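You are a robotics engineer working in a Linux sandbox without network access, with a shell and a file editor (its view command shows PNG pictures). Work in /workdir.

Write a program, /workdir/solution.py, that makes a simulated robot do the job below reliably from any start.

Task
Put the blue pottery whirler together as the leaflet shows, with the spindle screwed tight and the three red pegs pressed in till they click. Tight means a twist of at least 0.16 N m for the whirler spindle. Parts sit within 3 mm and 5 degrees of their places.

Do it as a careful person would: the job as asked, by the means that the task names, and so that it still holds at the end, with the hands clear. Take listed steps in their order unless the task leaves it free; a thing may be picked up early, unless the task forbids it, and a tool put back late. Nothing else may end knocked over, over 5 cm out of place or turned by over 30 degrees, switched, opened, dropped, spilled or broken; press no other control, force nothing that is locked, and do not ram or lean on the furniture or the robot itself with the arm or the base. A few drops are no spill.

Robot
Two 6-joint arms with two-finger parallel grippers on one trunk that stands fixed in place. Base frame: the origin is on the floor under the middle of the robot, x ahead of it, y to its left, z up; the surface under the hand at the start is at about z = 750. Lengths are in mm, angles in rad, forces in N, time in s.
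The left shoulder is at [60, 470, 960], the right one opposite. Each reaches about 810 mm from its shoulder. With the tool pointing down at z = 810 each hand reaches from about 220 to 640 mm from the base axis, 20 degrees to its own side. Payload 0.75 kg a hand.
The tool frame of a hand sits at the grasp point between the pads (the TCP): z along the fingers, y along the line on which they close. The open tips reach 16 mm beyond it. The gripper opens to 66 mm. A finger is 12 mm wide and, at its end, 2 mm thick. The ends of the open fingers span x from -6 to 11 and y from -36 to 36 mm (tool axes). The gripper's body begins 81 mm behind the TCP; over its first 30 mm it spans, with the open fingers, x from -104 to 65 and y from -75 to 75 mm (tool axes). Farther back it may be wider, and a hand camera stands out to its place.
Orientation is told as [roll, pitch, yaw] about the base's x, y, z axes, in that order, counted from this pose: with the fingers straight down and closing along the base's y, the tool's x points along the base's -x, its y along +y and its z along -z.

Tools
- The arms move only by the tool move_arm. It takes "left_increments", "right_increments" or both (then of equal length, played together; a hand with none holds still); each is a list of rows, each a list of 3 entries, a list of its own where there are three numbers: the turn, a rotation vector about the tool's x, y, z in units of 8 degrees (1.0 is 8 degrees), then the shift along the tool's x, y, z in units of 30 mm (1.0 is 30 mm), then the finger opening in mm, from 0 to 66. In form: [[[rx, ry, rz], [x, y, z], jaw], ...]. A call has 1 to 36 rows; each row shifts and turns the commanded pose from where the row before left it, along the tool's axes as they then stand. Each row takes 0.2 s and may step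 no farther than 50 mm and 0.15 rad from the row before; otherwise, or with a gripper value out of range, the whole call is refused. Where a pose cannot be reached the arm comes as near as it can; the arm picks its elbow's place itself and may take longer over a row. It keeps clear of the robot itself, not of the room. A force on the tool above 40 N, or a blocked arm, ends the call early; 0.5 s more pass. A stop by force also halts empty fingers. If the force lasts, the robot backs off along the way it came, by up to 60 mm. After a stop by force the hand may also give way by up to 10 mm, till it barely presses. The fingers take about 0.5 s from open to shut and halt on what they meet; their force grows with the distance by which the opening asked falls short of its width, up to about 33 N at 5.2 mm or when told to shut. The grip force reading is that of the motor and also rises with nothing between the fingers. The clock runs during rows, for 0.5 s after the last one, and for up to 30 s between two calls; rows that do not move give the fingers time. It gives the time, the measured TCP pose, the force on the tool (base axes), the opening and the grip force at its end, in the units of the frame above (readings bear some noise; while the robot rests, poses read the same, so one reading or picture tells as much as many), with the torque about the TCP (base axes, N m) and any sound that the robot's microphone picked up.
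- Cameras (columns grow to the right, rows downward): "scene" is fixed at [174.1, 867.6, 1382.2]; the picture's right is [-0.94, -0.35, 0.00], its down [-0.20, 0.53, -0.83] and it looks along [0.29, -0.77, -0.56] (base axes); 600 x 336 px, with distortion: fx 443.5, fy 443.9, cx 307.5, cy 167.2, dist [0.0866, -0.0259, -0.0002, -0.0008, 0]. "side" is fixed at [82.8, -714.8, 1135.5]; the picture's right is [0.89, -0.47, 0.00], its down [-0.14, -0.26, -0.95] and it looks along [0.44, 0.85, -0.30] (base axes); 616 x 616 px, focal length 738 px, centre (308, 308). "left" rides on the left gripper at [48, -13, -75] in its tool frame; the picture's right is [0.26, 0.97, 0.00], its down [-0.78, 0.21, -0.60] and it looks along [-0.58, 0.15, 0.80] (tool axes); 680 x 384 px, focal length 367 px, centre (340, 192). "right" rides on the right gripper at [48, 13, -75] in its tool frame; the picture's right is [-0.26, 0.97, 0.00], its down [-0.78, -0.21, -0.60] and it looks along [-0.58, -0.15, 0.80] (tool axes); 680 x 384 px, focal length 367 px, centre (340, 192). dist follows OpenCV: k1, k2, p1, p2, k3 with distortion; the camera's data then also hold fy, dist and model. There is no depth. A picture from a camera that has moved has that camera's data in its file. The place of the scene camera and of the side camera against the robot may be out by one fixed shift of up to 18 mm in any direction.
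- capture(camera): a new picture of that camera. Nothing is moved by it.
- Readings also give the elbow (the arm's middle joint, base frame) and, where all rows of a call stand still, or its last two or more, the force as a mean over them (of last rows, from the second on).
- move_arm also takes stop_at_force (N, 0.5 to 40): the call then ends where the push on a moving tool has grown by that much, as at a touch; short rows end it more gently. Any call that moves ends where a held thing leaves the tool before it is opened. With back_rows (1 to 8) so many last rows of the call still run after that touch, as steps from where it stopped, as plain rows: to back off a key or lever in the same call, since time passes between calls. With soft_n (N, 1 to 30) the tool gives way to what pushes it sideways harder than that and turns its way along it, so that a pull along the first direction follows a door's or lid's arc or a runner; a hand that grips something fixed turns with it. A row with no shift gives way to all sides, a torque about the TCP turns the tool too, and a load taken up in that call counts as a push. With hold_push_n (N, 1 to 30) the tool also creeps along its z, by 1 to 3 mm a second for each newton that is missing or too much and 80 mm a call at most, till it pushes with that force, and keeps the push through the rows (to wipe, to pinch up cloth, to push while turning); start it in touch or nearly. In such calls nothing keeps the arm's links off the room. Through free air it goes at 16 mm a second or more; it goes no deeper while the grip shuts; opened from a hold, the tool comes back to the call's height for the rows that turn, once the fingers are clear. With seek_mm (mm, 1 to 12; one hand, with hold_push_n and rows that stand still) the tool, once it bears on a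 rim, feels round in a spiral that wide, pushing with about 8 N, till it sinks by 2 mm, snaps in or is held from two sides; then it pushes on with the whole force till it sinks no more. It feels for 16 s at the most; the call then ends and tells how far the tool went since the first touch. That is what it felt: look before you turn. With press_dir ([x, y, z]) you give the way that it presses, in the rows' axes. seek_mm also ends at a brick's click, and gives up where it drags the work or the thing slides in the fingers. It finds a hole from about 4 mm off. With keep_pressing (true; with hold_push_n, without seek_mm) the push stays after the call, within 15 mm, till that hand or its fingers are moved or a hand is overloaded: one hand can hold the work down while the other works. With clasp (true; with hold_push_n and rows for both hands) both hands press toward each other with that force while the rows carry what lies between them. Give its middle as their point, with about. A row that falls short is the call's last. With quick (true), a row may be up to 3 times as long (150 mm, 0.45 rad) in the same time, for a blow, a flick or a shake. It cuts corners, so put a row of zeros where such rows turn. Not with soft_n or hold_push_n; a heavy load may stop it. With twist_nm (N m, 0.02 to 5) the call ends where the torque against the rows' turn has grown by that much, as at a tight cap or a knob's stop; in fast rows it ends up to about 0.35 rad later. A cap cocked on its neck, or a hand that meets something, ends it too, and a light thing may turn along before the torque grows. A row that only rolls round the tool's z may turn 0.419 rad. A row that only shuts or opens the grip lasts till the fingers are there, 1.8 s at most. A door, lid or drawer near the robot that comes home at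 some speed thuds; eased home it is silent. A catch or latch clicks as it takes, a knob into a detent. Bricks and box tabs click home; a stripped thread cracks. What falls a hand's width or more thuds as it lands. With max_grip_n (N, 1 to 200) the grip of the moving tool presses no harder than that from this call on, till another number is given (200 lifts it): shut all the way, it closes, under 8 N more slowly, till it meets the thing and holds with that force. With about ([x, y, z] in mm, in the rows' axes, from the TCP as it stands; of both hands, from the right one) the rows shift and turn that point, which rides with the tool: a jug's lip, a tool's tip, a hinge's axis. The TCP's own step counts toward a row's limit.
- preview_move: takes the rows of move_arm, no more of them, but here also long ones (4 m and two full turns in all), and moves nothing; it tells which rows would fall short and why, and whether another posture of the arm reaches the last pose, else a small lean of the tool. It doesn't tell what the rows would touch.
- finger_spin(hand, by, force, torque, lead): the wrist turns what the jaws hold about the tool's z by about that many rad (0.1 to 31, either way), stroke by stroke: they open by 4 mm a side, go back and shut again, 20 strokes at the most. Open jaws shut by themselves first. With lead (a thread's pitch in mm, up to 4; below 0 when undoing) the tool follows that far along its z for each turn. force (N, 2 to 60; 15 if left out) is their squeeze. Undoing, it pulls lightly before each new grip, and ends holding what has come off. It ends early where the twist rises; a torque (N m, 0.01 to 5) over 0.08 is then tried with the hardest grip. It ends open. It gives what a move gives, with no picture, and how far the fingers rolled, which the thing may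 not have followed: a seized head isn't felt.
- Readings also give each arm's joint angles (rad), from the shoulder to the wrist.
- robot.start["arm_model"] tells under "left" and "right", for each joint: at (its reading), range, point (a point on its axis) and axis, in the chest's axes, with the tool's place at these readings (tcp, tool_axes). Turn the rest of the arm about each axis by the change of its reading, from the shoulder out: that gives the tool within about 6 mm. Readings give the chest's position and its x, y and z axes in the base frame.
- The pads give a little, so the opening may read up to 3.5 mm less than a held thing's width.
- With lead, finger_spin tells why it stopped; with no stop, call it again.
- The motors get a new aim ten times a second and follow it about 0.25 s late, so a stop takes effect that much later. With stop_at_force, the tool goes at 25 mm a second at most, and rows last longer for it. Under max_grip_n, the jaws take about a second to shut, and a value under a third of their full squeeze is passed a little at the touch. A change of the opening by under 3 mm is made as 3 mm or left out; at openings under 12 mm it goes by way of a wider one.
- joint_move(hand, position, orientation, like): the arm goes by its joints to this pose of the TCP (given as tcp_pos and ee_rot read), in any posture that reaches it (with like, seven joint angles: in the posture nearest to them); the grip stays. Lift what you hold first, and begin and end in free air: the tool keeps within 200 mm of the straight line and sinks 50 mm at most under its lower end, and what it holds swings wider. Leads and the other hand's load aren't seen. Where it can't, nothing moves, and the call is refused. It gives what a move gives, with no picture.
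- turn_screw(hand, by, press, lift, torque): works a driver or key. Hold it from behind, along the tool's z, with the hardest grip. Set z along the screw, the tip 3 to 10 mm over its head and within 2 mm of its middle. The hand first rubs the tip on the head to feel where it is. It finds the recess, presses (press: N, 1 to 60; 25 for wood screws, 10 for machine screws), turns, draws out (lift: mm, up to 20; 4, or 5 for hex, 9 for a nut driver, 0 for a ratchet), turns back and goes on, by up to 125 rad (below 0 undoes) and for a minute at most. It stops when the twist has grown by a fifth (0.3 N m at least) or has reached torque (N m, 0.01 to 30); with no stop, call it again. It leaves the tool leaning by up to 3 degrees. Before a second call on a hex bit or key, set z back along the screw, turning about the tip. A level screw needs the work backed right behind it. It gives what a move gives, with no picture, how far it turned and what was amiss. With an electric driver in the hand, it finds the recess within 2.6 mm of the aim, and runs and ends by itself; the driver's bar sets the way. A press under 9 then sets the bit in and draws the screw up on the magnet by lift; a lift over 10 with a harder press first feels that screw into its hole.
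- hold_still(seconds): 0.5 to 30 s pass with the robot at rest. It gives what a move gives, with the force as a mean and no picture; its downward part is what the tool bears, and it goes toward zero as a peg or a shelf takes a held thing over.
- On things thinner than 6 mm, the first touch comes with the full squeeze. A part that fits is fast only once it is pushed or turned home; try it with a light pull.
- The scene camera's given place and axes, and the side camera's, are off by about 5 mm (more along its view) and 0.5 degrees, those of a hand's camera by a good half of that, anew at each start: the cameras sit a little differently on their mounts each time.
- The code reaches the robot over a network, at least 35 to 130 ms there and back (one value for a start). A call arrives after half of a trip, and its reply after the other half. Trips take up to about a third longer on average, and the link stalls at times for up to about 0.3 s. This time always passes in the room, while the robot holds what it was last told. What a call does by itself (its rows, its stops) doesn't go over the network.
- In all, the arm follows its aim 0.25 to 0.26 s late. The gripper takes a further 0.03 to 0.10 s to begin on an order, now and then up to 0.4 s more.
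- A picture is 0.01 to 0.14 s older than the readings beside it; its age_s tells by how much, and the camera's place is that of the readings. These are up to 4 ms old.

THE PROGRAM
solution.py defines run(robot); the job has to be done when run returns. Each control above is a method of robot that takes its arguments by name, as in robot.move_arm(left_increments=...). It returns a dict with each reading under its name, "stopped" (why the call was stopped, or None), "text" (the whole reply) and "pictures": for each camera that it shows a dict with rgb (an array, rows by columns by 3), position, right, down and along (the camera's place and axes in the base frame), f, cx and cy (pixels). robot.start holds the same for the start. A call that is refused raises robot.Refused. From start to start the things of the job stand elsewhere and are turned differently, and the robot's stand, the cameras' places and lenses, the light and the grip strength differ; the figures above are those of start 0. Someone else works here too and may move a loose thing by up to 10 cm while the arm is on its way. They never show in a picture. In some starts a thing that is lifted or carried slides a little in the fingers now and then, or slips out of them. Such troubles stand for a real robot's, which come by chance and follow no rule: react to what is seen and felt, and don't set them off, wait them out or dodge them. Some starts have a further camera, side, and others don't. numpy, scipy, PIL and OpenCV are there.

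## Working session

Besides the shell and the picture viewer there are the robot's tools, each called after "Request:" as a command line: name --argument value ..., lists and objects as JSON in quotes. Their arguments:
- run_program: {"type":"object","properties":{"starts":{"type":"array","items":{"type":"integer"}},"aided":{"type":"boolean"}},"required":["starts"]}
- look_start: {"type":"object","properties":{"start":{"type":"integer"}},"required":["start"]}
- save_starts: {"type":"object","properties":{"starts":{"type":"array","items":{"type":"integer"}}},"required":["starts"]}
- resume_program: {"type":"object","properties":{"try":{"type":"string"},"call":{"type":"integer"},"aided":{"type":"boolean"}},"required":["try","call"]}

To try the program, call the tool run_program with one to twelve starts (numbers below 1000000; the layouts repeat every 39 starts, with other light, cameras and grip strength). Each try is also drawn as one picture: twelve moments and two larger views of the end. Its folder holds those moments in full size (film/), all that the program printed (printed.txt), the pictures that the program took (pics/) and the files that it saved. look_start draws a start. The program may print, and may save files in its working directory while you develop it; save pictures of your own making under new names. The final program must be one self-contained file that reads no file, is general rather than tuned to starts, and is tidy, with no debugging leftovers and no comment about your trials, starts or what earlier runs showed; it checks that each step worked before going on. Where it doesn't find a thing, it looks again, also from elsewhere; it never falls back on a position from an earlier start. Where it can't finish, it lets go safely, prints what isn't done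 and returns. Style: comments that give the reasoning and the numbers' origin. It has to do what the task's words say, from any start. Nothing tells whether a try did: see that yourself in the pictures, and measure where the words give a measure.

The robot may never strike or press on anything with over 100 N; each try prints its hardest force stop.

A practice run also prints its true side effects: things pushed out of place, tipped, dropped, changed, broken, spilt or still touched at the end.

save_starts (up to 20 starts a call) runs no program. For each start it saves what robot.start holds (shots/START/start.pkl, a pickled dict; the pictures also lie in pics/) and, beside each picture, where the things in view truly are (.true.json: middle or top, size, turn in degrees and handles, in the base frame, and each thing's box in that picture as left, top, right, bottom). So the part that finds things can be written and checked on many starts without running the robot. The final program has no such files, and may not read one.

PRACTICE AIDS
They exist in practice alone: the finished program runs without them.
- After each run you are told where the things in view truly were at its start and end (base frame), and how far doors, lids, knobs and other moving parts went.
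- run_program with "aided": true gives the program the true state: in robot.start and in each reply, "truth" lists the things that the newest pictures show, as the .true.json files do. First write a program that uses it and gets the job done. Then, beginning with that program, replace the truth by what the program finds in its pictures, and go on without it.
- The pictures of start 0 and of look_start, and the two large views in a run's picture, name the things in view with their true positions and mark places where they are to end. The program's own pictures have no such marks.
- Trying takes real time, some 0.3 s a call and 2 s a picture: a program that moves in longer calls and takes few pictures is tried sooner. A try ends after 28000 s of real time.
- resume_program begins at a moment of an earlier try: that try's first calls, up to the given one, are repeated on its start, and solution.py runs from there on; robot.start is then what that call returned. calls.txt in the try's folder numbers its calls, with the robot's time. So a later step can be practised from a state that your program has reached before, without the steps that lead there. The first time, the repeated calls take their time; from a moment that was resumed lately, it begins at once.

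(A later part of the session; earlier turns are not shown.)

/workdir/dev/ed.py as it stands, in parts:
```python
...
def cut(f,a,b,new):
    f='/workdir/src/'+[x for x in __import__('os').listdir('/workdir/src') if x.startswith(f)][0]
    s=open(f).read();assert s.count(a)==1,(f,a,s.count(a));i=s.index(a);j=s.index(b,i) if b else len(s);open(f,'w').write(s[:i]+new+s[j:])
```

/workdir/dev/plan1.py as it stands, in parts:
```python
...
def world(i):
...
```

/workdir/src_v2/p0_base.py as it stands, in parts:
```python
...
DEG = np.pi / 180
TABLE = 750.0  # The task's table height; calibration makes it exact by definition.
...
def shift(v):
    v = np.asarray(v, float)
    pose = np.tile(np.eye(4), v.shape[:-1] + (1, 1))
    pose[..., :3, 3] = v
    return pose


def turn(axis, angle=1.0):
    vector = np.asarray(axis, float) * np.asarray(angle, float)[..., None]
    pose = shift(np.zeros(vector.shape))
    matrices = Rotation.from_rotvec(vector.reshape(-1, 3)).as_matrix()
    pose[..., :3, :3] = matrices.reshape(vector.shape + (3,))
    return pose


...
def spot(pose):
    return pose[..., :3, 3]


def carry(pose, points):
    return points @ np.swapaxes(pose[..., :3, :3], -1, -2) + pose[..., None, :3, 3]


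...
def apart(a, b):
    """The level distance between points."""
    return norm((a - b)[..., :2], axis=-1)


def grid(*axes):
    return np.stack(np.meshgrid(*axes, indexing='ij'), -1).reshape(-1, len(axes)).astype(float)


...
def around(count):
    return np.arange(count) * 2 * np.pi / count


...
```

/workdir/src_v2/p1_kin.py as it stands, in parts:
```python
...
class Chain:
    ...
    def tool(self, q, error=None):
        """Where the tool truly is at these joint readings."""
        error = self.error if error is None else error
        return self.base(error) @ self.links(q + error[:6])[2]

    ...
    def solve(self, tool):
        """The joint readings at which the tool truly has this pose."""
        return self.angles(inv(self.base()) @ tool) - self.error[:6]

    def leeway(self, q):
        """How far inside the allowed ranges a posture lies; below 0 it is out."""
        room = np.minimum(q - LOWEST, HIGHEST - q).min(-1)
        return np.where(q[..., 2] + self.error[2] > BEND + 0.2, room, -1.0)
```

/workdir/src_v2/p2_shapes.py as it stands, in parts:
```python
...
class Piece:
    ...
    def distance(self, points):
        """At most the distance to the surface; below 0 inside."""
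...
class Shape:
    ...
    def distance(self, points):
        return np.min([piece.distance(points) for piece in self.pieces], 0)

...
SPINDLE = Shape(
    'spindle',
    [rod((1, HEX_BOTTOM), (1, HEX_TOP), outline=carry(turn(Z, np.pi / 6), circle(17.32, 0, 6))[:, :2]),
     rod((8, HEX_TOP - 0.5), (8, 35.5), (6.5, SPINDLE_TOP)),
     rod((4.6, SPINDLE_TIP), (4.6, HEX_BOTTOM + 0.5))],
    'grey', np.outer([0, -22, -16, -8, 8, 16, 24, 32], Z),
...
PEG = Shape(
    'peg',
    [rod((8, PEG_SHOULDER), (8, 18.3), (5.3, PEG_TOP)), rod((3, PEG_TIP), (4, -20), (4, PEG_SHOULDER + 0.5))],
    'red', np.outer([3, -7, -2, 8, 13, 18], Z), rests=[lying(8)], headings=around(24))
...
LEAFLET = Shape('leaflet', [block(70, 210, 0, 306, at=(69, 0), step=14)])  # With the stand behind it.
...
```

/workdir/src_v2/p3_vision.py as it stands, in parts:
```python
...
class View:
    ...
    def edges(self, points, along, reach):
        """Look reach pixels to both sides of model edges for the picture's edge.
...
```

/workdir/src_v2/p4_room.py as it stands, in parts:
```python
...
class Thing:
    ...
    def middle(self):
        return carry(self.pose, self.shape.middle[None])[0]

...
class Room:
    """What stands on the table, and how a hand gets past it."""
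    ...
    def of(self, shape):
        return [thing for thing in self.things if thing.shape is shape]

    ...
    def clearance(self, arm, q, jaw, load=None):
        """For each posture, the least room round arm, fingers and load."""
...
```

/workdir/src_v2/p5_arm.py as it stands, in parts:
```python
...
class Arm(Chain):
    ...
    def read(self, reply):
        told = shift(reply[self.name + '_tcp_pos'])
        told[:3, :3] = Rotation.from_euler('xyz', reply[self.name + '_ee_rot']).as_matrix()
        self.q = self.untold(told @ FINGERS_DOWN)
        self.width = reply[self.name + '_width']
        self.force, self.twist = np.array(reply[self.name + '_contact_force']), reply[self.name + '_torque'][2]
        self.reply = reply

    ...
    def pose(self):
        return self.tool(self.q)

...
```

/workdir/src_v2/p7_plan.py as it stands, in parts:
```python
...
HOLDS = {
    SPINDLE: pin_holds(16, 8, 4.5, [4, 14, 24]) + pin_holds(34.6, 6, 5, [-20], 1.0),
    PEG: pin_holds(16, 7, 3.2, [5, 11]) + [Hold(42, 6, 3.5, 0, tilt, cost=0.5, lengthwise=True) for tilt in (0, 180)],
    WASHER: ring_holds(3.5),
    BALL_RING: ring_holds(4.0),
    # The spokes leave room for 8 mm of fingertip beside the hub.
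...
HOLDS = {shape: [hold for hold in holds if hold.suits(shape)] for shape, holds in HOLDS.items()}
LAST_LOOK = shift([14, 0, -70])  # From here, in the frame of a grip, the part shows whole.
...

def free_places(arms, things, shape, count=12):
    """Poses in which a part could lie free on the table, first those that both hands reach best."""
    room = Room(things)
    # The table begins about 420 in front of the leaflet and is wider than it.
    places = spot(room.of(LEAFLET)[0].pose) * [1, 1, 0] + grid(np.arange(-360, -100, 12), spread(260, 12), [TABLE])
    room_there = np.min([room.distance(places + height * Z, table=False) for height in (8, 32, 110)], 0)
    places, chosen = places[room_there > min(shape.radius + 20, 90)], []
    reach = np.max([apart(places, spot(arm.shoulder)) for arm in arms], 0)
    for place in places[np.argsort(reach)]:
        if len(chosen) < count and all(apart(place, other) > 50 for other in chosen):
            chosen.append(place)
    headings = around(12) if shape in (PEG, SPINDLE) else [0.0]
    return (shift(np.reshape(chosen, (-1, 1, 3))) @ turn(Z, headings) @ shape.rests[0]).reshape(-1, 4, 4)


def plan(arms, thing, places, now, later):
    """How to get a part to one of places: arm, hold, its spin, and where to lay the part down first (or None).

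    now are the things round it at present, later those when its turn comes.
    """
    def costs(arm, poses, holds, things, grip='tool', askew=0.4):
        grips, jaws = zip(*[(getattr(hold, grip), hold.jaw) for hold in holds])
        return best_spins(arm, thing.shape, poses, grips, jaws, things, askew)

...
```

```bash
cd /workdir && sed -n 261,500p src/p9*; cat dev/trace.py dev/e14.py dev/dry.py dev/ed.py
```

```text
            place = self.mount_place()
            self.make_room(place)
            if apart(place, self.foot.middle) < 1:
                return
            self.drag_foot(place)
        raise Trouble('the foot does not come within reach')

    def stand_spindle(self, spindle):
        """Set the spindle's thread into the foot's hole, where it stands by itself."""
        def places():
            return self.seat(SPINDLE_START)[None]

        arm = self.fetch(spindle, places())
        self.let_go(arm, self.insert(arm, places, FOOT_TOP - SPINDLE_TIP - SPINDLE_START, SPINDLE_TIP * Z)[0])
        self.stack.append(spindle)

    def see_spindle(self, spindle, view):
        """Fit the spindle's height and the turn of its hexagon; gives how far it is from home."""
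        poses = self.seat(SPINDLE_SEAT) @ turn(Z, around(60)[:10])
        guess = best_poses([view], SPINDLE, poses, grid(spread(2, 1), spread(2, 1), np.arange(-1, 9.5)), 1, 1)[0][1]
        fit = Fit(SPINDLE, guess, [view], doubt([0.5, 0.5, 3, 2, 2, 10]), 1.5)
        TRACE('spindle', fit)
        if fit.match < 0.5:
            raise Missing(spindle)
        spindle.pose = aligned(shift(spot(fit.pose)), fit.pose)
        return spot(fit.pose)[2] - spot(self.seat(SPINDLE_SEAT))[2]

    def over_spindle(self, spindle, tips, spins, roll):
        """The left hand's pose on the spindle's axis with its fingertips at this height on it, nearest to a roll."""
        tools = spindle.pose @ shift((tips + FINGERTIP) * Z) @ turn(Z, spins) @ FINGERS_DOWN
        return tools[np.abs(self.left.solve(tools)[:, 5] - roll).argmin()]

    def screw_in(self, spindle):
        """Run the spindle down by its shaft, in strokes of the wrist."""
        arm = self.left
        self.see_spindle(spindle, self.look_at_whirler(arm))
        arm.jaw = OPEN
        self.travel(arm, arm.solve(self.over_spindle(spindle, HEX_TOP + 6, around(72), 2.7) @ LAST_LOOK))
        arm.jaw = 34
        self.line(arm, self.over_spindle(spindle, HEX_TOP + 18, around(72), 2.7))
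        # The thread has 7 to go at 1.5 a turn, and a stroke is 5.4 rad: six strokes, if none slips.
        for _ in range(12):
            miss = arm.settle(self.over_spindle(spindle, HEX_TOP + 7, around(720), 2.7), within=1.0)
            arm.grip(0)
            width = arm.width
            home = not arm.roll(-2.7, 0.2, twist_nm=0.12)
            TRACE('stroke', miss[:3], width, arm.twist, arm.force, home)
            arm.grip(30, 2)
            arm.roll(2.7, 0.4)
            left = self.see_spindle(spindle, self.look(arm))
            if left < (1.5 if home else 0.4):
                return
        raise Trouble('the spindle does not run down')

    def tighten(self, spindle):
        """The pads slip on the round shaft, so the last twist is given on the hexagon."""
        arm = self.left
        goal = self.over_spindle(spindle, HEX_BOTTOM + 4, around(6) + 30 * DEG, 2.2)
        arm.jaw = 48
        self.line(arm, shift(20 * Z) @ goal)
        arm.settle(goal, within=1.2)
        arm.grip(0, 4)
        TRACE('hex', arm.width)
        arm.roll(-2.0, 0.06, twist_nm=0.15)
        # The reading holds about 0.1 N m of the wrist's own friction. At about 0.6 the foot would turn along.
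        for _ in range(40):
            arm.roll(arm.aim[5] - 0.02, 0.03)
            TRACE('tighten', arm.q[5], (arm.aim[5] - arm.q[5]) * 1000, arm.twist)
            if arm.twist > 0.5:
                break
        arm.roll(arm.q[5], 0.05)
        arm.grip(48)
        self.line(arm, shift(30 * Z) @ arm.pose)
        arm.jaw = OPEN
        self.line(arm, shift(50 * Z) @ arm.pose)
        view = self.look(arm)
        self.see_whirler(view)
        TRACE('home', self.see_spindle(spindle, view))

    def mount_spindle(self, spindle):
        if spindle not in self.stack:
            self.make_ready()
            self.stand_spindle(spindle)
        self.screw_in(spindle)
        self.tighten(spindle)

    def free_bosses(self):
        places = self.head.pose @ shift(BOSSES - PEG_SHOULDER * Z)
        return places[[all(apart(spot(place), part.middle) > 20 for part in self.stack if part.shape is PEG) for place in places]]

    def press(self, arm, goal, point):
        """Push down toward goal with a point of the tool, harder and harder, till there is a click."""
        before = arm.clicks
        for force in range(6, 31, 3):  # The task's range for push fits.
            height = spot(arm.pose)[2] - spot(goal)[2]
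            if arm.clicks > before or height < -9:  # So deep, the fingers must be sliding.
                break
            self.line(arm, shift((height - 1.5) * Z) @ goal, 4, free=False, bend=arm.bend(-force * Z, point))
            TRACE('press', force, between(goal, arm.pose) * [1, 1, 1, 57, 57, 57], arm.force, arm.width, arm.clicks)
        self.line(arm, shift((spot(arm.pose) - spot(goal)) * Z) @ goal, 4, free=False)

    def press_on_top(self, peg):
        """Press a peg that stands in its hole with the shut fingertips."""
        place = shift(spot(peg.pose) + PEG_TOP * Z)
        # A tilted tip touches with its lower edge, so that edge is aimed.
        tilts = both_ways(0, 8, 16, 24)
        points = [np.array([PAD_X + 4.5 * np.sign(tilt), 0, FINGERTIP]) for tilt in tilts]
        grips = [FINGERS_DOWN @ turn(Y, -tilt * DEG) @ shift(-point) for tilt, point in zip(tilts, points)]
        arm = self.left
        (costs,), (spins,) = best_spins(arm, PEG, place[None], grips, [0] * len(grips), self.besides(peg))
        if np.isinf(costs.min()):
            raise Trouble('no way to press the peg')
        goal, point = place @ spins[costs.argmin()] @ grips[costs.argmin()], points[costs.argmin()]
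        self.travel(arm, arm.solve(shift(30 * Z) @ goal))
        arm.grip(0, 4)
        arm.settle(shift(6 * arm.arc(point)) @ goal, point, 0.8, on_arc=True)
        arm.dip(point, 7)
        self.press(arm, goal, point)
        self.line(arm, shift(35 * Z) @ goal)
        arm.grip(OPEN)

    def height_in_boss(self, peg, places, view):
        """How far over its home a view shows a peg in one of these bosses, or None."""
        fits = [Fit(PEG, best_poses([view], PEG, place[None], grid([0], [0], np.arange(-1, 9)), 1, 1)[0][1],
                    [view], doubt([1, 1, 2, 2, 2, 1]), 1.5) for place in places]
        fit, place = max(zip(fits, places), key=lambda pair: pair[0].match * pair[0].tint)
        TRACE('in boss', between(place, fit.pose)[:3], fit)
        if fit.match < 0.4 or fit.tint < 0.5:
            return None
        peg.pose = shift((spot(fit.pose) - spot(place)) * Z) @ place
        return spot(peg.pose)[2] - spot(place)[2]

    def press_in(self, peg):
        arm, clicks = self.left, self.left.clicks + self.right.clicks
        if peg not in self.stack:
            arm = self.fetch(peg, self.free_bosses())
            entry = PEG_SHOULDER - PEG_TIP
            place, _ = self.insert(arm, self.free_bosses, entry, PEG_TIP * Z)
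            self.lower(arm, place, 4.5)
            if self.left.clicks + self.right.clicks == clicks:
                self.press(arm, place @ inv(arm.load.pose), carry(arm.load.pose, PEG_TIP * Z[None])[0])
            self.let_go(arm, place)
            self.stack.append(peg)
        for presses in range(3):
            view = self.look_at_whirler(arm)
            homes = self.head.pose @ shift(BOSSES - PEG_SHOULDER * Z)
            rise = self.height_in_boss(peg, homes[[apart(spot(homes), peg.middle).argmin()]], view)
            if rise is None:
                raise Missing(peg)
            # Its click may have come in an earlier attempt; then it stays put under the full push.
            if rise < 2 and (presses or self.left.clicks + self.right.clicks > clicks):
                return
            self.press_on_top(peg)
            arm = self.left
        raise Trouble('the peg does not click')

    def find_again(self, part):
        """Find a part that was moved or has fallen."""
        if part is self.foot:
            return self.find_whirler()
        self.room.things = self.besides(part)
        if part in self.stack:
            self.stack.remove(part)
        height = self.next_height()
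        if part.shape in (WASHER, BALL_RING, HEAD) and apart(part.middle, self.foot.middle) < 25 and self.seated(part, height):
            return self.note_on_whirler(part, height)
        if part.shape is PEG and self.head and apart(part.middle, self.foot.middle) < 90:
            view = self.look_at_whirler(self.left)
            if self.height_in_boss(part, self.free_bosses(), view) is not None:
                self.room.things.append(part)
                return self.stack.append(part)
        heights = RING_LEVELS + [HEAD_TOP] if part.shape in THICKNESS else [0, BOARD_TOP]
        pose, views = self.look_for(part.shape, heights, part.middle)
        board, = self.room.of(BOARD)
        rings = [ring for ring in self.room.things + [part] if on_post(ring) and board.distance(ring.middle[None]) < 12]
        part.pose = pose
        self.room.things.append(part)
        if on_post(part) and apart(carry(board.pose, POSTS), part.middle).min() > 8:
            # A ring that sits at a post's height, but not on a known post, has been moved with its board.
            moved = self.find_board(part, views)
            if moved is not None:
                for ring in rings:
                    ring.pose = pose if ring is part else moved @ inv(board.pose) @ ring.pose
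                board.pose = moved

    def next_height(self):
        return SPINDLE_SEAT + HEX_TOP + sum(THICKNESS.get(part.shape, 0) for part in self.stack)

    def recover(self):
        """Get back to empty hands, with the place of every part known."""
        for arm in self.arms:
            self.astray += filter(None, [self.back_off(arm)])
        for arm in self.arms:
            if arm.load:
                self.lay_down(arm, shift(2 * Z) @ free_places(self.arms, self.room.things, arm.load.shape))
        while self.astray:
            self.find_again(self.astray[0])
            del self.astray[0]

    def attempt(self, step, *arguments):
        """Do a step; after trouble, put things right and do it again."""
        for tries in range(9):
            try:
                if tries:
                    self.recover()
                return step(*arguments)
            except (Trouble, self.robot.Refused) as trouble:
                print(f'Trouble: {trouble}')
                TRACE('trouble', trouble, where())
                if isinstance(trouble, Missing) and trouble.thing not in self.astray:
                    self.astray.append(trouble.thing)
        raise Lost('the trouble does not end')

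    def assemble(self):
        self.attempt(self.calibrate)
        self.attempt(self.survey)
        TRACE('things', *self.room.things)
        TRACE('step', self)
        room = self.room
        (spindle,), (ring,), (head,), washers = room.of(SPINDLE), room.of(BALL_RING), room.of(HEAD), room.of(WASHER)
        self.attempt(self.mount_spindle, spindle)
        TRACE('step', self)
        for part in (washers[0], ring, washers[1], head):
            self.attempt(self.slip_on, part, self.next_height())
        TRACE('step', self)
        for peg in sorted(room.of(PEG), key=lambda peg: peg.middle[1]):
            self.attempt(self.press_in, peg)
        self.travel(self.left, PARKED)
import pickle,time,os
np.set_printoptions(precision=2,suppress=True,linewidth=250)
class Counted:
    """counts calls as calls.txt does, logs replies"""
    n=0;clock=0
    def __init__(s,r): s.r=r;s.start=r.start;s.Refused=r.Refused
    def __getattr__(s,k):
        f=getattr(s.r,k)
        def g(**a):
            out=f(**a);Counted.n+=1;Counted.clock=out.get('clock',Counted.clock)
            if k!='capture':
                extra=[l for l in out['text'].split('\n') if not l.startswith(('left','right','chest','clock'))]
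                if extra: TRACE('TEXT',extra,[x for x in out if not x.startswith(('left','right','chest','clock','text','stopped','pictures'))])
                LOG.append((Counted.n,k,a,{x:y for x,y in out.items() if x!='pictures'}))
            return out
        return g
LOG=[]
def TRACE(tag,*a):
    def f(x):
        if isinstance(x,Fit): return f"[{getattr(x.shape,'name','')} {spot(x.pose)} z{x.pose[:3,2]} m{x.match:.2f} v{x.visible:.2f} t{x.tint:.2f}]"
        if isinstance(x,Hold): return f'H(w{x.thickness:.0f} jaw{x.jaw:.0f} h{carry(x.tool,x.pad[None])[0,2]:.0f} tilt{np.arctan2(x.tool[0,2],-x.tool[2,2])/DEG:.0f} c{x.cost:.1f})'
        if isinstance(x,Chain): return x.name
        if isinstance(x,Shape): return x.name
        if isinstance(x,Thing): return f"<{x.shape.name} {spot(x.pose)} z{x.pose[:3,2]}>"
        if isinstance(x,np.ndarray) and x.shape==(4,4): return f"P{spot(x)}z{x[:3,2]}"
        if isinstance(x,np.ndarray) and x.size>12: return f"rms{np.sqrt(np.mean(x**2)):.2f}"
        if isinstance(x,float): return f"{x:.2f}"
        return str(x)
    with open('trace.txt','a') as o: print(f'#{Counted.n} t{Counted.clock:.0f} c{time.process_time():.0f}',tag,*map(f,a),file=o)
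    if tag=='step': checkpoint(*a)
SHAPES={s.name:s for s in (FOOT,SPINDLE,PEG,WASHER,BALL_RING,HEAD,BOARD,LEAFLET,RIM,SHEET)}
class _P(pickle.Pickler):
    def persistent_id(s,o):
        if isinstance(o,Shape): return ('shape',o.name)
        if isinstance(o,Counted): return ('robot',)
        if isinstance(o,type) and o.__name__ in ('Thing','Room','Arm','Eyes','Job','Hands','View','Hold','Job'): return ('class',o.__name__)
def checkpoint(job,*a):
    views=job.views;job.views=[]
    with open(f'state_{Counted.n}.pkl','wb') as o: _P(o).dump(job)
    job.views=views;save_log()
def save_log(): pickle.dump(LOG,open('log.pkl','wb'))
def restore(path,robot):
    class U(pickle.Unpickler):
        def persistent_load(s,p): return SHAPES[p[1]] if p[0]=='shape' else robot if p[0]=='robot' else globals()[p[1]]
    Counted.n=int(path.split('_')[-1][:-4])
    e=U(open(path,'rb')).load()
    for a in e.arms:
        q,w=a.q,a.width;a.read(robot.start);TRACE('restore',a,(a.q-q)*1000,a.width-w,robot.start.get('stopped'))
        assert np.abs(a.q-q).max()<.04 and abs(a.width-w)<3,'replay differs'
    return e
def dump_views(e,name='views.pkl'):
    pickle.dump(dict(err=[a.error for a in e.arms],wood=[a.wood for a in e.arms],foot=e.foot.pose,views=[(v.arm.name,v.q,v.width,cv2.imencode('.png',v.rgb)[1]) for v in e.views]),open(name,'wb'))
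_look=Eyes.look
def _traced_look(s,arm):
    v=_look(s,arm);os.makedirs('looks',exist_ok=True);cv2.imwrite(f'looks/{Counted.n}.png',v.rgb[...,::-1])
    pickle.dump(dict(arm=arm.name,q=v.q,width=v.width,err=arm.error,wood=arm.wood,focal=v.focal,centre=v.centre,load=v.load and (v.load.shape.name,v.load.pose),pad=getattr(arm,'hold',None) and arm.hold.pad,things=[(t.shape.name,t.pose) for t in s.room.things]),open(f'looks/{Counted.n}.pkl','wb'))
    return v
Eyes.look=_traced_look
def where():
    import traceback
    return ' '.join(l.split(', in ')[1]+':'+l.split('line ')[1].split(',')[0] for l in traceback.format_exc().split('\n') if ', in ' in l)
def run(robot):
    e=Job(Counted(robot))
    try: e.assemble()
    except Exception as x: print('FAILED',repr(x),where())
    TRACE('step',e)
# dry run of the job's planning on layouts from truth: dry.py seed layouts...
exec(open('/workdir/dev/plan1.py').read().replace('Hands.__new__(Hands)','Dry.__new__(Dry)'))
out=[];last=[]
TRACE=lambda *a:last.append(a)
class Dry(Job):
    def travel(s,arm,goal):
        for mover,target in ((arm.other,PARKED),(arm,goal)):
            if np.abs(mover.q-target).max()>.001:
                if s.room.route(mover,target) is None: out.append('NOWAY')
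                mover.q=target.copy()
    def grasp(s,arm,thing,hold,spin):
        arm.width=66.;s.travel(arm,arm.solve(thing.pose@spin@hold.entry@LAST_LOOK))
        p=[l for l in last if l[0] in('plan','drag')][-1]
        out.append(f"{thing.shape.name[:2]}{arm.name[0].upper()}{p[2]:.1f}"+(f'(w{hold.thickness:.0f}j{hold.jaw:.0f})' if hold.cost>.45 else ''))
        arm.q=arm.solve(thing.pose@spin@hold.entry);s.room.things.remove(thing)
        arm.load,arm.hold,arm.width=Thing(thing.shape,inv(spin@hold.tool)),hold,hold.thickness;arm.load.part=thing;arm.bare_sag=0
    def line(s,arm,goal,*a,**k): arm.q=arm.solve(goal)
    def lower(s,arm,place,low,*a): arm.q=arm.solve(place@inv(arm.load.pose));return 0
    def lay_down(s,arm,rests): Job.lay_down(s,arm,rests);out[-1]+='>'
    def look_at_whirler(s,*a): pass
    def put(s,arm,places,entry):
        place=s.best_put(arm,places);s.travel(arm,arm.solve(shift((entry+22)*Z)@place@inv(arm.load.pose)));s.lower(arm,place,0)
        s.stack.append(arm.load.part);s.let_go(arm,place)
seed=int(sys.argv[1])
for i in map(int,sys.argv[2:]):
    e=world(i);e.stack=[];e.head=None;e.astray=[];e.left.other,e.right.other=e.right,e.left;e.room.unknown=25;rng=np.random.default_rng(seed*100+i)
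    for a in e.arms:
        a.grip=lambda *x:0;a.bend=lambda *x:0;a.force=0;a.sag=0;type(a).pose=property(lambda a:a.tool(a.q))
        if seed: a.error=rng.normal(size=18)*ERROR_SIZES*.7;a.error[12:14]=rng.normal(size=2)*5
    out=[];t0=time.time();f0=e.foot.middle.copy();r=e.room
    try:
        e.make_ready();out.append(f'[{apart(f0,e.foot.middle):.0f}]')
        sp=r.of(SPINDLE)[0];pl=e.seat(SPINDLE_START)[None];e.put(e.fetch(sp,pl),pl,2)
        W=r.of(WASHER)
        for p in (W[0],r.of(BALL_RING)[0],W[1],r.of(HEAD)[0]):
            h=e.next_height();pl=e.seat(h)[None]@turn(Z,around(18)[:3] if p.shape is HEAD else [0.]);e.put(e.fetch(p,pl),pl,SHAFT_TOP-h)
        e.head=p
        for peg in sorted(r.of(PEG),key=lambda p:p.middle[1]): e.put(e.fetch(peg,e.free_bosses()),e.free_bosses(),11)
    except Trouble as x:
        p=[l for l in last if l[0] in('plan','drag')][-1];out.append(f'FAIL {x} {p[1].middle[:2].round() if p[0]=="plan" else p[1]}')
    print(i,f'{time.time()-t0:.0f}s',' '.join(out),flush=True)
def sub(f,a,b,n=1):
    f='/workdir/src/'+[x for x in __import__('os').listdir('/workdir/src') if x.startswith(f)][0]
    s=open(f).read(); assert s.count(a)>=1,(f,a); assert n!=1 or s.count(a)==1,(f,a,s.count(a)); open(f,'w').write(s.replace(a,b))
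def cut(f,a,b,new):
    f='/workdir/src/'+[x for x in __import__('os').listdir('/workdir/src') if x.startswith(f)][0]
    s=open(f).read();assert s.count(a)==1,(f,a,s.count(a));i=s.index(a);j=s.index(b,i) if b else len(s);open(f,'w').write(s[:i]+new+s[j:])
```

```bash
cd /workdir && cat /tmp/t4.py; cat dev/plan1.py; cat dev/t.sh; ls runs | tail -8; ls -la /tmp/a.png
```

```text
exec(open('/workdir/dev/tv.py').read())
ims=[]
for i in (0,1,3,6,8,27,32,38,12,24,21,29):
    s=pickle.load(open(f'/workdir/shots/{i}/start.pkl','rb'));p=s['pictures']['scene']
    F=np.array([t for t in truth(f'start{i}') if 'foot' in t['name']][0]['centre'])
    u,v=np.meshgrid(np.arange(400),np.arange(300));P=np.stack([F[0]+450-v*2.5,F[1]+450-u*2.5,750+0*u],-1).reshape(-1,3)
    L=(P-p['position'])@np.c_[p['right'],p['down'],p['along']]
    K=np.array([[p['f'],0,p['cx']],[0,p.get('fy',p['f']),p['cy']],[0,0,1]])
    uv=cv2.projectPoints(L,np.zeros(3),np.zeros(3),K,np.array(p.get('dist',[0]*5),float))[0].reshape(300,400,2).astype(np.float32)
    im=cv2.remap(p['rgb'][...,::-1],uv,None,cv2.INTER_LINEAR)
    for k in range(-500,500,100):
        cv2.line(im,(int((450-k)/2.5),0),(int((450-k)/2.5),299),(255,0,0) if k else (0,0,255),1);cv2.line(im,(0,int((450-k)/2.5)),(399,int((450-k)/2.5)),(255,0,0) if k else (0,0,255),1)
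    cv2.putText(im,f'{i} {F[:2]}',(5,20),0,.6,(0,255,255),2);ims.append(im)
sheet(ims,4,scale=.9)
# offline planning over the layouts, from truth
exec(open('/workdir/dev/tv.py').read())
TRACE=lambda *a:0
def world(i):
    e=Hands.__new__(Hands);e.room=Room(unknown=0);e.chance=np.random.default_rng(0)
    e.left,e.right=e.arms=Fake('left'),Fake('right')
    for a in e.arms: a.q=PARKED.copy();a.load=None;a.jaw=66
    T=truth(f'start{i}');seen=set()
    ft=[t for t in T if 'foot' in t['name']][0]['centre']
    for t in T:
        n=t['name'].split()[-1];c=np.array(t['centre']);yaw=t['yaw']*DEG
        if (n,tuple(c)) in seen: continue
        seen.add((n,tuple(c)))
        if n=='foot': e.foot=th=Thing(FOOT,shift([*c[:2],750]))
        elif n=='head': th=Thing(HEAD,shift([*c[:2],750])@turn(Z,yaw))
        elif n=='board': th=Thing(BOARD,shift([*c[:2],750])@turn(Z,yaw+np.pi/2))
        elif n in('washer','ring'): th=Thing(WASHER if n=='washer' else BALL_RING,shift([*c[:2],776]))
        elif n in('peg','spindle'): th=Thing(PEG if n=='peg' else SPINDLE,shift(c)@turn(Z,yaw+(np.pi if n=='peg' else -np.pi/2))@turn(Y,t['tilt']*DEG))
        elif n=='leaflet': th=Thing(LEAFLET,shift([c[0]-92,c[1],750])@turn(Z,yaw+np.pi/2)@LEANING)
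        e.room.things.append(th)
    if not e.room.of(LEAFLET): e.room.things.append(Thing(LEAFLET,shift([ft[0]+195,ft[1],750])@LEANING))
    return e
#!/bin/bash
# t.sh RUN 'tag|tag' [width] [from] [to]
sed 's/\[ */[/g; s/  */ /g; s/ \]/]/g; s/-0\.\([] ]\)/0\1/g; s/\.\([] ]\)/\1/g; s/ t[0-9]* c[0-9]*//; s/z\[0 0 1\]//g; s/\([0-9][0-9][0-9]\)\.[0-9]*/\1/g; s/P\[0 0 0\] //; s/attempt:[0-9]* //; s/; the commanded pose is now the measured one//' /workdir/runs/$1/trace.txt | grep -E "^#[0-9]+ (${2:-.})" | awk -v a=${4:-0} -v b=${5:-99999} '{n=substr($1,2)+0; if(n>=a&&n<=b) print}' | cut -c1-${3:-150}
018_start0
019_start0
019_start1
020_start0
020_start7
021_start13
021_start24
021_start7
-rw-r--r-- 1 agent agent 1760691 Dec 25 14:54 /tmp/a.png
```

View /tmp/a.png

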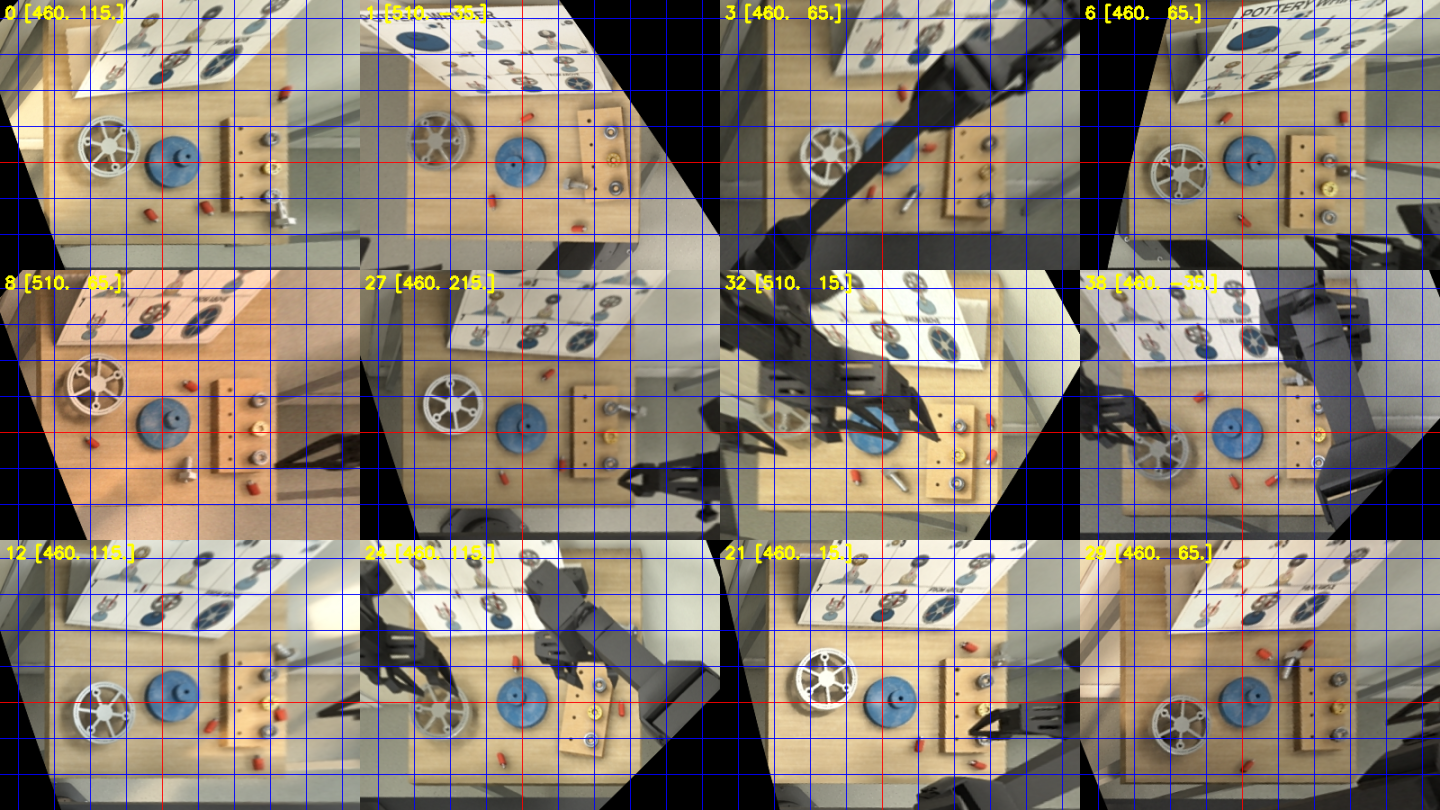

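```bash
cd /workdir && cat > /tmp/e.py <<'EOF'
exec(open('/workdir/dev/ed.py').read())
cut('p7','def free_places','def plan(','''def free_places(arms, things, shape, count=24):
    """Poses in which a part could lie free on the table, first those that both hands reach best."""
    room = Room(things)
    # The table is a rectangle that begins about 420 in front of the leaflet, so whatever
    # lies between the things on it is table too.
    sides = np.concatenate([carry(thing.pose, thing.shape.skin)[:, 1] for thing in things])
    inset = shape.radius - 15
    places = grid(room.of(LEAFLET)[0].pose[0, 3] + np.arange(inset - 370, -60, 10),
                  np.arange(sides.min() + inset, sides.max() - inset, 10), [TABLE])
    skins = np.concatenate([carry(thing.pose, thing.shape.edges[::3, 0]) for thing in things])
    gaps = np.array([apart(skins[skins[:, 2] < TABLE + 130], place).min() for place in places]) - min(shape.radius, 82)
    good = (gaps > 10) & (np.min([room.distance(places + height * Z, table=False) for height in (8, 32, 110)], 0) > 10)
    reach = np.max([apart(places, spot(arm.shoulder)) for arm in arms], 0)
    chosen = []
    for place in places[good][np.argsort((reach - 4 * np.minimum(gaps, 35))[good])]:
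        if len(chosen) < count and all(apart(place, other) > 42 for other in chosen):
            chosen.append(place)
    headings = around(12) if shape in (PEG, SPINDLE) else [0.0]
    return (shift(np.reshape(chosen, (-1, 1, 3))) @ turn(Z, headings) @ shape.rests[0]).reshape(-1, 4, 4)


''')
EOF
python3 /tmp/e.py; cat dev/tv.py | head -30; export OMP_NUM_THREADS=1; (timeout 500 python3 dev/dry.py 0 3 6 1 > /tmp/o1 2>&1 & timeout 500 python3 dev/dry.py 0 27 38 32 > /tmp/o2 2>&1; wait); cat /tmp/o1 /tmp/o2
```

```text
# offline helpers: load library, posed views of run 004
import glob,pickle,time,json,sys
exec(''.join(open(f).read() for f in sorted(glob.glob('/workdir/src/p?_*.py'))))
np.set_printoptions(precision=2,suppress=True,linewidth=220)
class Fake(Chain):
    width=66.;load=None
    def __init__(s,n): Chain.__init__(s,n);s.name=n
def draw(view,items,scale=1):
    im=view.rgb[...,::-1].copy();im[view.free==0]=im[view.free==0]//2+[60,0,0]
    im=cv2.resize(im,None,fx=scale,fy=scale,interpolation=cv2.INTER_CUBIC)
    for shape,pose,txt in items:
        uv=(view.project(carry(pose,shape.seen(pose,view.eye)[0]))+.5)*scale-.5
        for u in np.clip(uv,-99,9999): cv2.circle(im,(int(u[0]*4),int(u[1]*4)),2,(0,255,0),-1,cv2.LINE_AA,2)
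        c=np.clip(uv.mean(0),-99,9999);cv2.putText(im,txt,(int(c[0])-20,int(c[1])-15),0,0.45,(255,0,255),1)
    return im
def sheet(ims,cols,out='/tmp/a.png',scale=1):
    ims=list(ims)
    while len(ims)%cols: ims.append(ims[0]*0)
    cv2.imwrite(out,cv2.resize(np.vstack([np.hstack(ims[i:i+cols]) for i in range(0,len(ims),cols)]),None,fx=scale,fy=scale,interpolation=cv2.INTER_AREA))
def run_pics(run,hands=('left','right')):
    out=[]
    for f in sorted(glob.glob(f'/workdir/runs/{run}/pics/*.json')):
        h=f[:-5].split('_')[-1]
        if h in hands:
            p=json.load(open(f));p=p.get('camera',p) if 'position' not in p else p
            p={k:np.array(v) if isinstance(v,list) else v for k,v in p.items()};p['rgb']=cv2.imread(f[:-4]+'png')[...,::-1].copy();p['file']=f
            out.append((h,p))
    return out
def load(run):
    d=pickle.load(open(f'/workdir/runs/{run}/views.pkl','rb'));A={}
3 72s spL4.8> peL4.7> peL9.6(w16j44)> foL0.1 [60] spL2.2 waR0.4 baR0.5 waR0.5 heL0.0 peR2.2 peL2.2 peL2.2
6 76s peL5.5> peR5.2> peL4.7> foL0.1 [60] spR2.3 waR0.4 baR0.3 waR0.4 heL0.0 peR2.1 peL2.2 peL2.2
1 9s FAIL no way to take the peg [630. -47.]
27 4s FAIL no way to take the spindle [512. -86.]
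38 84s spR19.5(w35j54)> spR15.7> spR15.6> peL4.9> peR4.9> foL0.8 spR6.2> [134] spR2.2 waR0.0 baR0.0 waR0.0 heL0.0 peR2.2 peL2.3 peL2.1
32 63s peL4.7> foL0.7 [140] spR3.8 waR0.1 baR0.1 waR0.1 heL0.0 peR2.1 peR2.2 peL2.1
```

```bash
cd /workdir && cat dev/top.py | head -30; cat > /tmp/t5.py <<'EOF'
exec(open('/workdir/dev/plan1.py').read())
for i in (1,27,38):
    e=world(i)
    print(i)
    for t in e.room.things: print('  ',t.shape.name,t.middle.round(),t.pose[:3,2].round(2),t.pose[:3,0].round(2))
EOF
python3 /tmp/t5.py
```

```text
# top-view drawing of layouts from truth
exec(open('/workdir/dev/plan1.py').read().replace('Hands','Eyes'))
ims=[]
for i in map(int,sys.argv[1:]):
    e=world(i);im=np.full((520,700,3),255,np.uint8)
    P=lambda p:(int(420-p[1]),int(720-p[0]))
    for t in e.room.things:
        col={'peg':(0,0,255),'spindle':(0,140,0),'foot':(255,0,0)}.get(t.shape.name,(90,90,90))
        for p in carry(t.pose,t.shape.edges[:,0]):
            if t.shape is not LEAFLET or p[2]<760: cv2.circle(im,P(p),0,col,-1)
    for a in e.arms: cv2.circle(im,P(spot(a.shoulder)),590,(200,200,0),1)
    cv2.putText(im,str(i),(10,30),0,1,(0,0,0),2);cv2.rectangle(im,(0,0),(699,519),(0,0,0))
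    ims.append(im)
sheet(ims,3,scale=.75)
1
   washer [ 449. -305.  780.] [0. 0. 1.] [1. 0. 0.]
   ball ring [ 524. -297.  780.] [0. 0. 1.] [1. 0. 0.]
   washer [ 598. -289.  780.] [0. 0. 1.] [1. 0. 0.]
   head [570. 175. 770.] [0. 0. 1.] [-1.   -0.03  0.  ]
   spindle [ 455. -194.  772.] [ 0.   -0.98  0.19] [ 0.   -0.19 -0.98]
   peg [630. -47. 758.] [ 0.47 -0.88  0.  ] [ 0. -0. -1.]
   peg [397.  42. 758.] [0.98 0.19 0.  ] [ 0.  0. -1.]
   peg [ 330. -200.  758.] [-0.02  1.    0.  ] [-0.  0. -1.]
   foot [510. -35. 771.] [0. 0. 1.] [1. 0. 0.]
   board [ 535. -266.  766.] [0. 0. 1.] [0.99 0.1  0.  ]
   leaflet [841. -35. 853.] [0.5  0.   0.87] [ 0.87  0.   -0.5 ]
27
   washer [360. -15. 780.] [0. 0. 1.] [1. 0. 0.]
   ball ring [435. -15. 780.] [0. 0. 1.] [1. 0. 0.]
   washer [510. -15. 780.] [0. 0. 1.] [1. 0. 0.]
   head [518. 413. 770.] [0. 0. 1.] [-0.93  0.37  0.  ]
   spindle [512. -86. 763.] [ 0.37  0.92 -0.14] [-0.05 -0.13 -0.99]
   peg [363. 102. 758.] [-1.    0.02  0.  ] [-0.  0. -1.]
   peg [607. 143. 758.] [ 0.63 -0.78  0.  ] [ 0. -0. -1.]
   peg [326. 264. 758.] [-0.91 -0.42  0.  ] [-0. -0. -1.]
   board [450.  15. 766.] [0. 0. 1.] [1. 0. 0.]
   foot [460. 215. 771.] [0. 0. 1.] [1. 0. 0.]
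   leaflet [791. 215. 853.] [0.5  0.   0.87] [ 0.87  0.   -0.5 ]
38
   washer [ 371. -263.  780.] [0. 0. 1.] [1. 0. 0.]
   ball ring [ 446. -262.  780.] [0. 0. 1.] [1. 0. 0.]
   washer [ 521. -262.  780.] [0. 0. 1.] [1. 0. 0.]
   head [404. 158. 770.] [0. 0. 1.] [ 0.87 -0.48  0.  ]
   spindle [ 602. -193.  764.] [ 0.1   0.98 -0.17] [-0.02 -0.17 -0.98]
   peg [330. -24. 758.] [-0.89 -0.45  0.  ] [-0. -0. -1.]
   peg [564.  65. 758.] [-0.54  0.84  0.  ] [-0.  0. -1.]
   peg [ 333. -130.  758.] [-0.56  0.83  0.  ] [-0.  0. -1.]
   foot [460. -35. 771.] [0. 0. 1.] [1. 0. 0.]
   board [ 460. -232.  766.] [0. 0. 1.] [1. 0. 0.]
   leaflet [795.  45. 853.] [0.5  0.02 0.87] [ 0.87  0.03 -0.5 ]
```

```bash
cd /workdir && python3 dev/top.py 1 27 38 3 6 32
```

```text
(no output)
```

View /tmp/a.png

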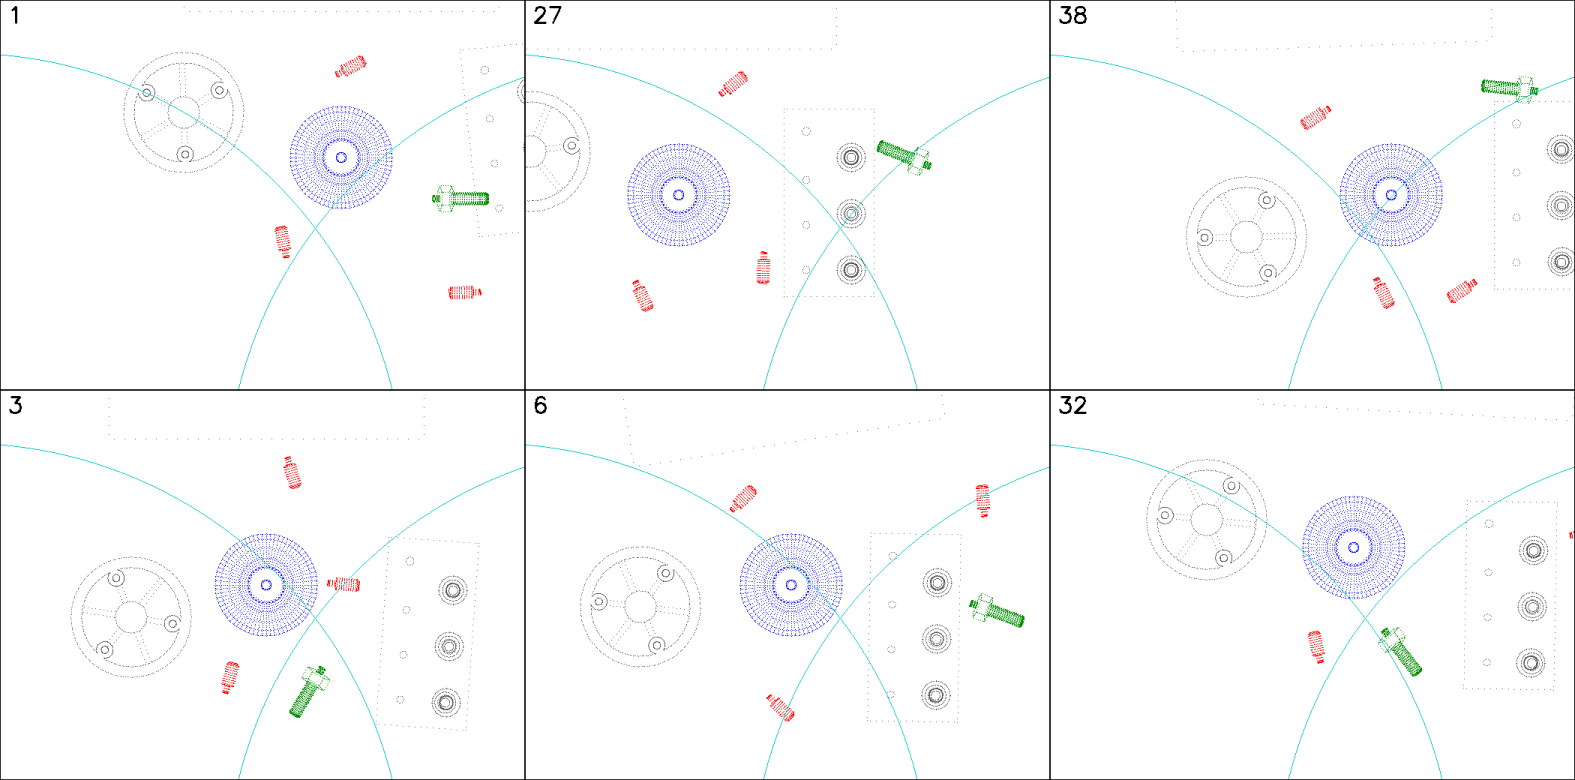

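```bash
cd /workdir && cat > /tmp/t6.py <<'EOF'
exec(open('/workdir/dev/plan1.py').read())
def H(x): return f'H(w{x.thickness:.0f} jaw{x.jaw:.0f} h{carry(x.tool,x.pad[None])[0,2]:.0f} tilt{np.arctan2(x.tool[0,2],-x.tool[2,2])/DEG:.0f} c{x.cost:.1f})'
for i,sh,k in ((27,SPINDLE,0),(38,SPINDLE,0),(1,PEG,0)):
    e=world(i);th=e.room.of(sh)[k];oth=[t for t in e.room.things if t is not th]
    print(i,len(free_places(e.arms,oth,sh))//12,[p.round().tolist() for p in spot(free_places(e.arms,oth,sh))[::12,:2]])
    for arm in e.arms:
        rows=[]
        for h in HOLDS[sh]:
            tools=th.pose@turn(Z,around(72))@h.entry
            tools=tools[(tools[:,2,2]<-.3)&(np.abs(tools[:,2,1])<.4)]
            if not len(tools): continue
            q=arm.solve(np.array([tools,tools@shift(-20*Z),shift(55*Z)@tools,tools@LAST_LOOK]))
            lw=arm.leeway(q);cl=np.array([Room(oth).clearance(arm,p,j) for p,j in zip(q,(h.jaw,h.jaw,h.jaw,66))])
            sc=np.minimum(lw.min(0)*30,(cl-np.array([0,0,3,3])[:,None]).min(0));j=sc.argmax()
            rows.append((sc[j],H(h),lw[:,j],cl[:,j],q[0,j]))
        for r in sorted(rows,key=lambda r:-r[0])[:4]: print('  ',arm.name,f'{r[0]:.1f}',*r[1:])
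EOF
python3 /tmp/t6.py
```

```text
27 14 [[308.0, 178.0], [338.0, 208.0], [308.0, 348.0], [538.0, 128.0], [358.0, 348.0], [328.0, 388.0], [388.0, 318.0], [588.0, 268.0], [588.0, 218.0], [308.0, 428.0], [358.0, 418.0], [338.0, 458.0], [388.0, 378.0], [388.0, 468.0]]
   left -0.6 H(w16 jaw39 h4 tilt75 c0.9) [-0.02  0.08  0.08  0.26] [ 0.42 10.58 29.35 25.4 ] [0.85 1.19 0.67 0.18 0.65 2.22]
   left -1.4 H(w35 jaw61 h-20 tilt75 c2.8) [-0.05  0.06  0.05  0.22] [ 0.37 15.85 40.72 38.14] [0.91 1.22 0.62 0.01 0.61 2.72]
   left -1.9 H(w35 jaw54 h-20 tilt-60 c1.9) [-0.06  0.04  0.04  0.23] [-1.    4.16 36.63 13.17] [ 0.82  1.23  0.65  0.64  0.61 -1.29]
   left -1.9 H(w16 jaw39 h4 tilt-75 c0.9) [-0.03  0.07  0.06  0.24] [-1.95 10.58 29.35 15.54] [ 0.86  1.2   0.63  0.17  0.67 -0.9 ]
   right 11.2 H(w35 jaw47 h-20 tilt-120 c2.0) [0.38 0.41 0.48 0.51] [11.24 29.78 41.97 52.21] [0.62 0.79 1.38 0.33 0.67 2.35]
   right 11.1 H(w35 jaw47 h-20 tilt120 c2.0) [0.37 0.43 0.47 0.46] [11.24 29.78 41.97 70.9 ] [ 0.62  0.8   1.35  0.32  0.69 -0.78]
   right 11.0 H(w35 jaw47 h-20 tilt-120 c2.0) [0.37 0.42 0.46 0.52] [11.24 29.78 44.96 53.61] [0.6  0.8  1.35 0.33 0.69 2.34]
   right 10.8 H(w35 jaw47 h-20 tilt-118 c1.0) [0.36 0.41 0.46 0.51] [11.34 30.13 43.47 52.4 ] [0.62 0.81 1.33 0.28 0.73 2.39]
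38 10 [[312.0, 51.0], [592.0, -19.0], [592.0, -79.0], [562.0, 161.0], [562.0, -109.0], [552.0, 211.0], [532.0, 131.0], [592.0, 131.0], [592.0, 191.0], [512.0, 231.0]]
   left -30.0 H(w16 jaw32 h4 tilt104 c0.0) [-1. -1. -1. -1.] [-1. -1. -1. -1.] [ 0.89  1.36  0.2  -0.05  1.64  2.36]
   left -30.0 H(w16 jaw32 h4 tilt90 c0.0) [-1. -1. -1. -1.] [-1. -1. -1. -1.] [0.85 1.36 0.2  0.13 1.47 2.31]
   left -30.0 H(w16 jaw32 h4 tilt78 c0.0) [-1. -1. -1. -1.] [-1. -1. -1. -1.] [0.81 1.38 0.2  0.3  1.32 2.24]
   left -30.0 H(w16 jaw32 h4 tilt66 c0.0) [-1. -1. -1. -1.] [-1. -1. -1. -1.] [0.77 1.4  0.2  0.49 1.19 2.13]
   right 2.5 H(w35 jaw61 h-20 tilt-134 c2.8) [0.19 0.24 0.28 0.29] [ 2.5  20.75 29.64 40.22] [0.31 0.98 1.01 0.45 1.03 2.57]
   right 2.5 H(w35 jaw61 h-20 tilt134 c2.8) [0.18 0.22 0.26 0.37] [ 2.5  20.75 29.64 29.75] [ 0.31  0.99  0.97  0.45  1.05 -0.56]
   right 2.4 H(w35 jaw54 h-20 tilt134 c1.9) [0.1  0.14 0.19 0.26] [ 2.36 19.28 33.39 33.94] [ 0.26  1.07  0.86  0.6   1.18 -0.94]
   right 2.4 H(w35 jaw54 h-20 tilt-134 c1.9) [0.12 0.16 0.21 0.19] [ 2.36 19.28 33.39 49.69] [0.26 1.05 0.9  0.61 1.17 2.18]
1 24 [[342.0, -12.0], [382.0, -32.0], [342.0, -62.0], [342.0, 88.0], [382.0, -82.0], [342.0, -112.0], [382.0, 108.0], [342.0, 138.0], [342.0, 38.0], [412.0, -2.0], [412.0, -112.0], [432.0, 108.0], [382.0, -142.0], [462.0, 78.0], [382.0, 158.0], [342.0, 188.0], [432.0, 158.0], [632.0, -2.0], [612.0, 38.0], [402.0, 198.0], [362.0, 228.0], [632.0, -62.0], [512.0, 68.0], [432.0, 228.0]]
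   left -30.0 H(w16 jaw30 h5 tilt132 c0.0) [-1.   -1.   -1.    0.01] [-1.   -1.   -1.   25.33] [ 0.67  1.44  0.2   0.37  0.85 -0.57]
   left -30.0 H(w16 jaw30 h5 tilt118 c0.0) [-1. -1. -1. -1.] [-1. -1. -1. -1.] [ 0.69  1.39  0.2   0.2   1.1  -0.44]
   left -30.0 H(w16 jaw30 h5 tilt104 c0.0) [-1. -1. -1. -1.] [-1. -1. -1. -1.] [ 0.72  1.37  0.2   0.09  1.35 -0.38]
   left -30.0 H(w16 jaw30 h5 tilt90 c0.0) [-1. -1. -1. -1.] [-1. -1. -1. -1.] [ 0.74  1.36  0.2   0.    1.58 -0.34]
   right 0.1 H(w42 jaw54 h0 tilt29 c0.5) [0.04 0.13 0.13 0.18] [ 0.06 11.48 22.41 25.17] [ 0.67  1.13  0.84 -0.25  0.5  -2.78]
   right 0.1 H(w42 jaw54 h0 tilt-132 c0.5) [0.04 0.13 0.13 0.18] [ 0.06 11.48 22.41 25.17] [ 0.67  1.13  0.84 -0.25  0.5  -2.78]
   right -2.0 H(w16 jaw44 h5 tilt-46 c1.8) [-0.07  0.02  0.05  0.18] [-1.   10.17 25.05  9.05] [ 0.46  1.24  0.73  1.06  0.72 -1.74]
   right -2.5 H(w16 jaw44 h5 tilt-60 c1.8) [-0.02  0.07  0.09  0.26] [-2.48 11.78 25.65 23.79] [ 0.52  1.19  0.74  0.7   0.65 -1.44]
```

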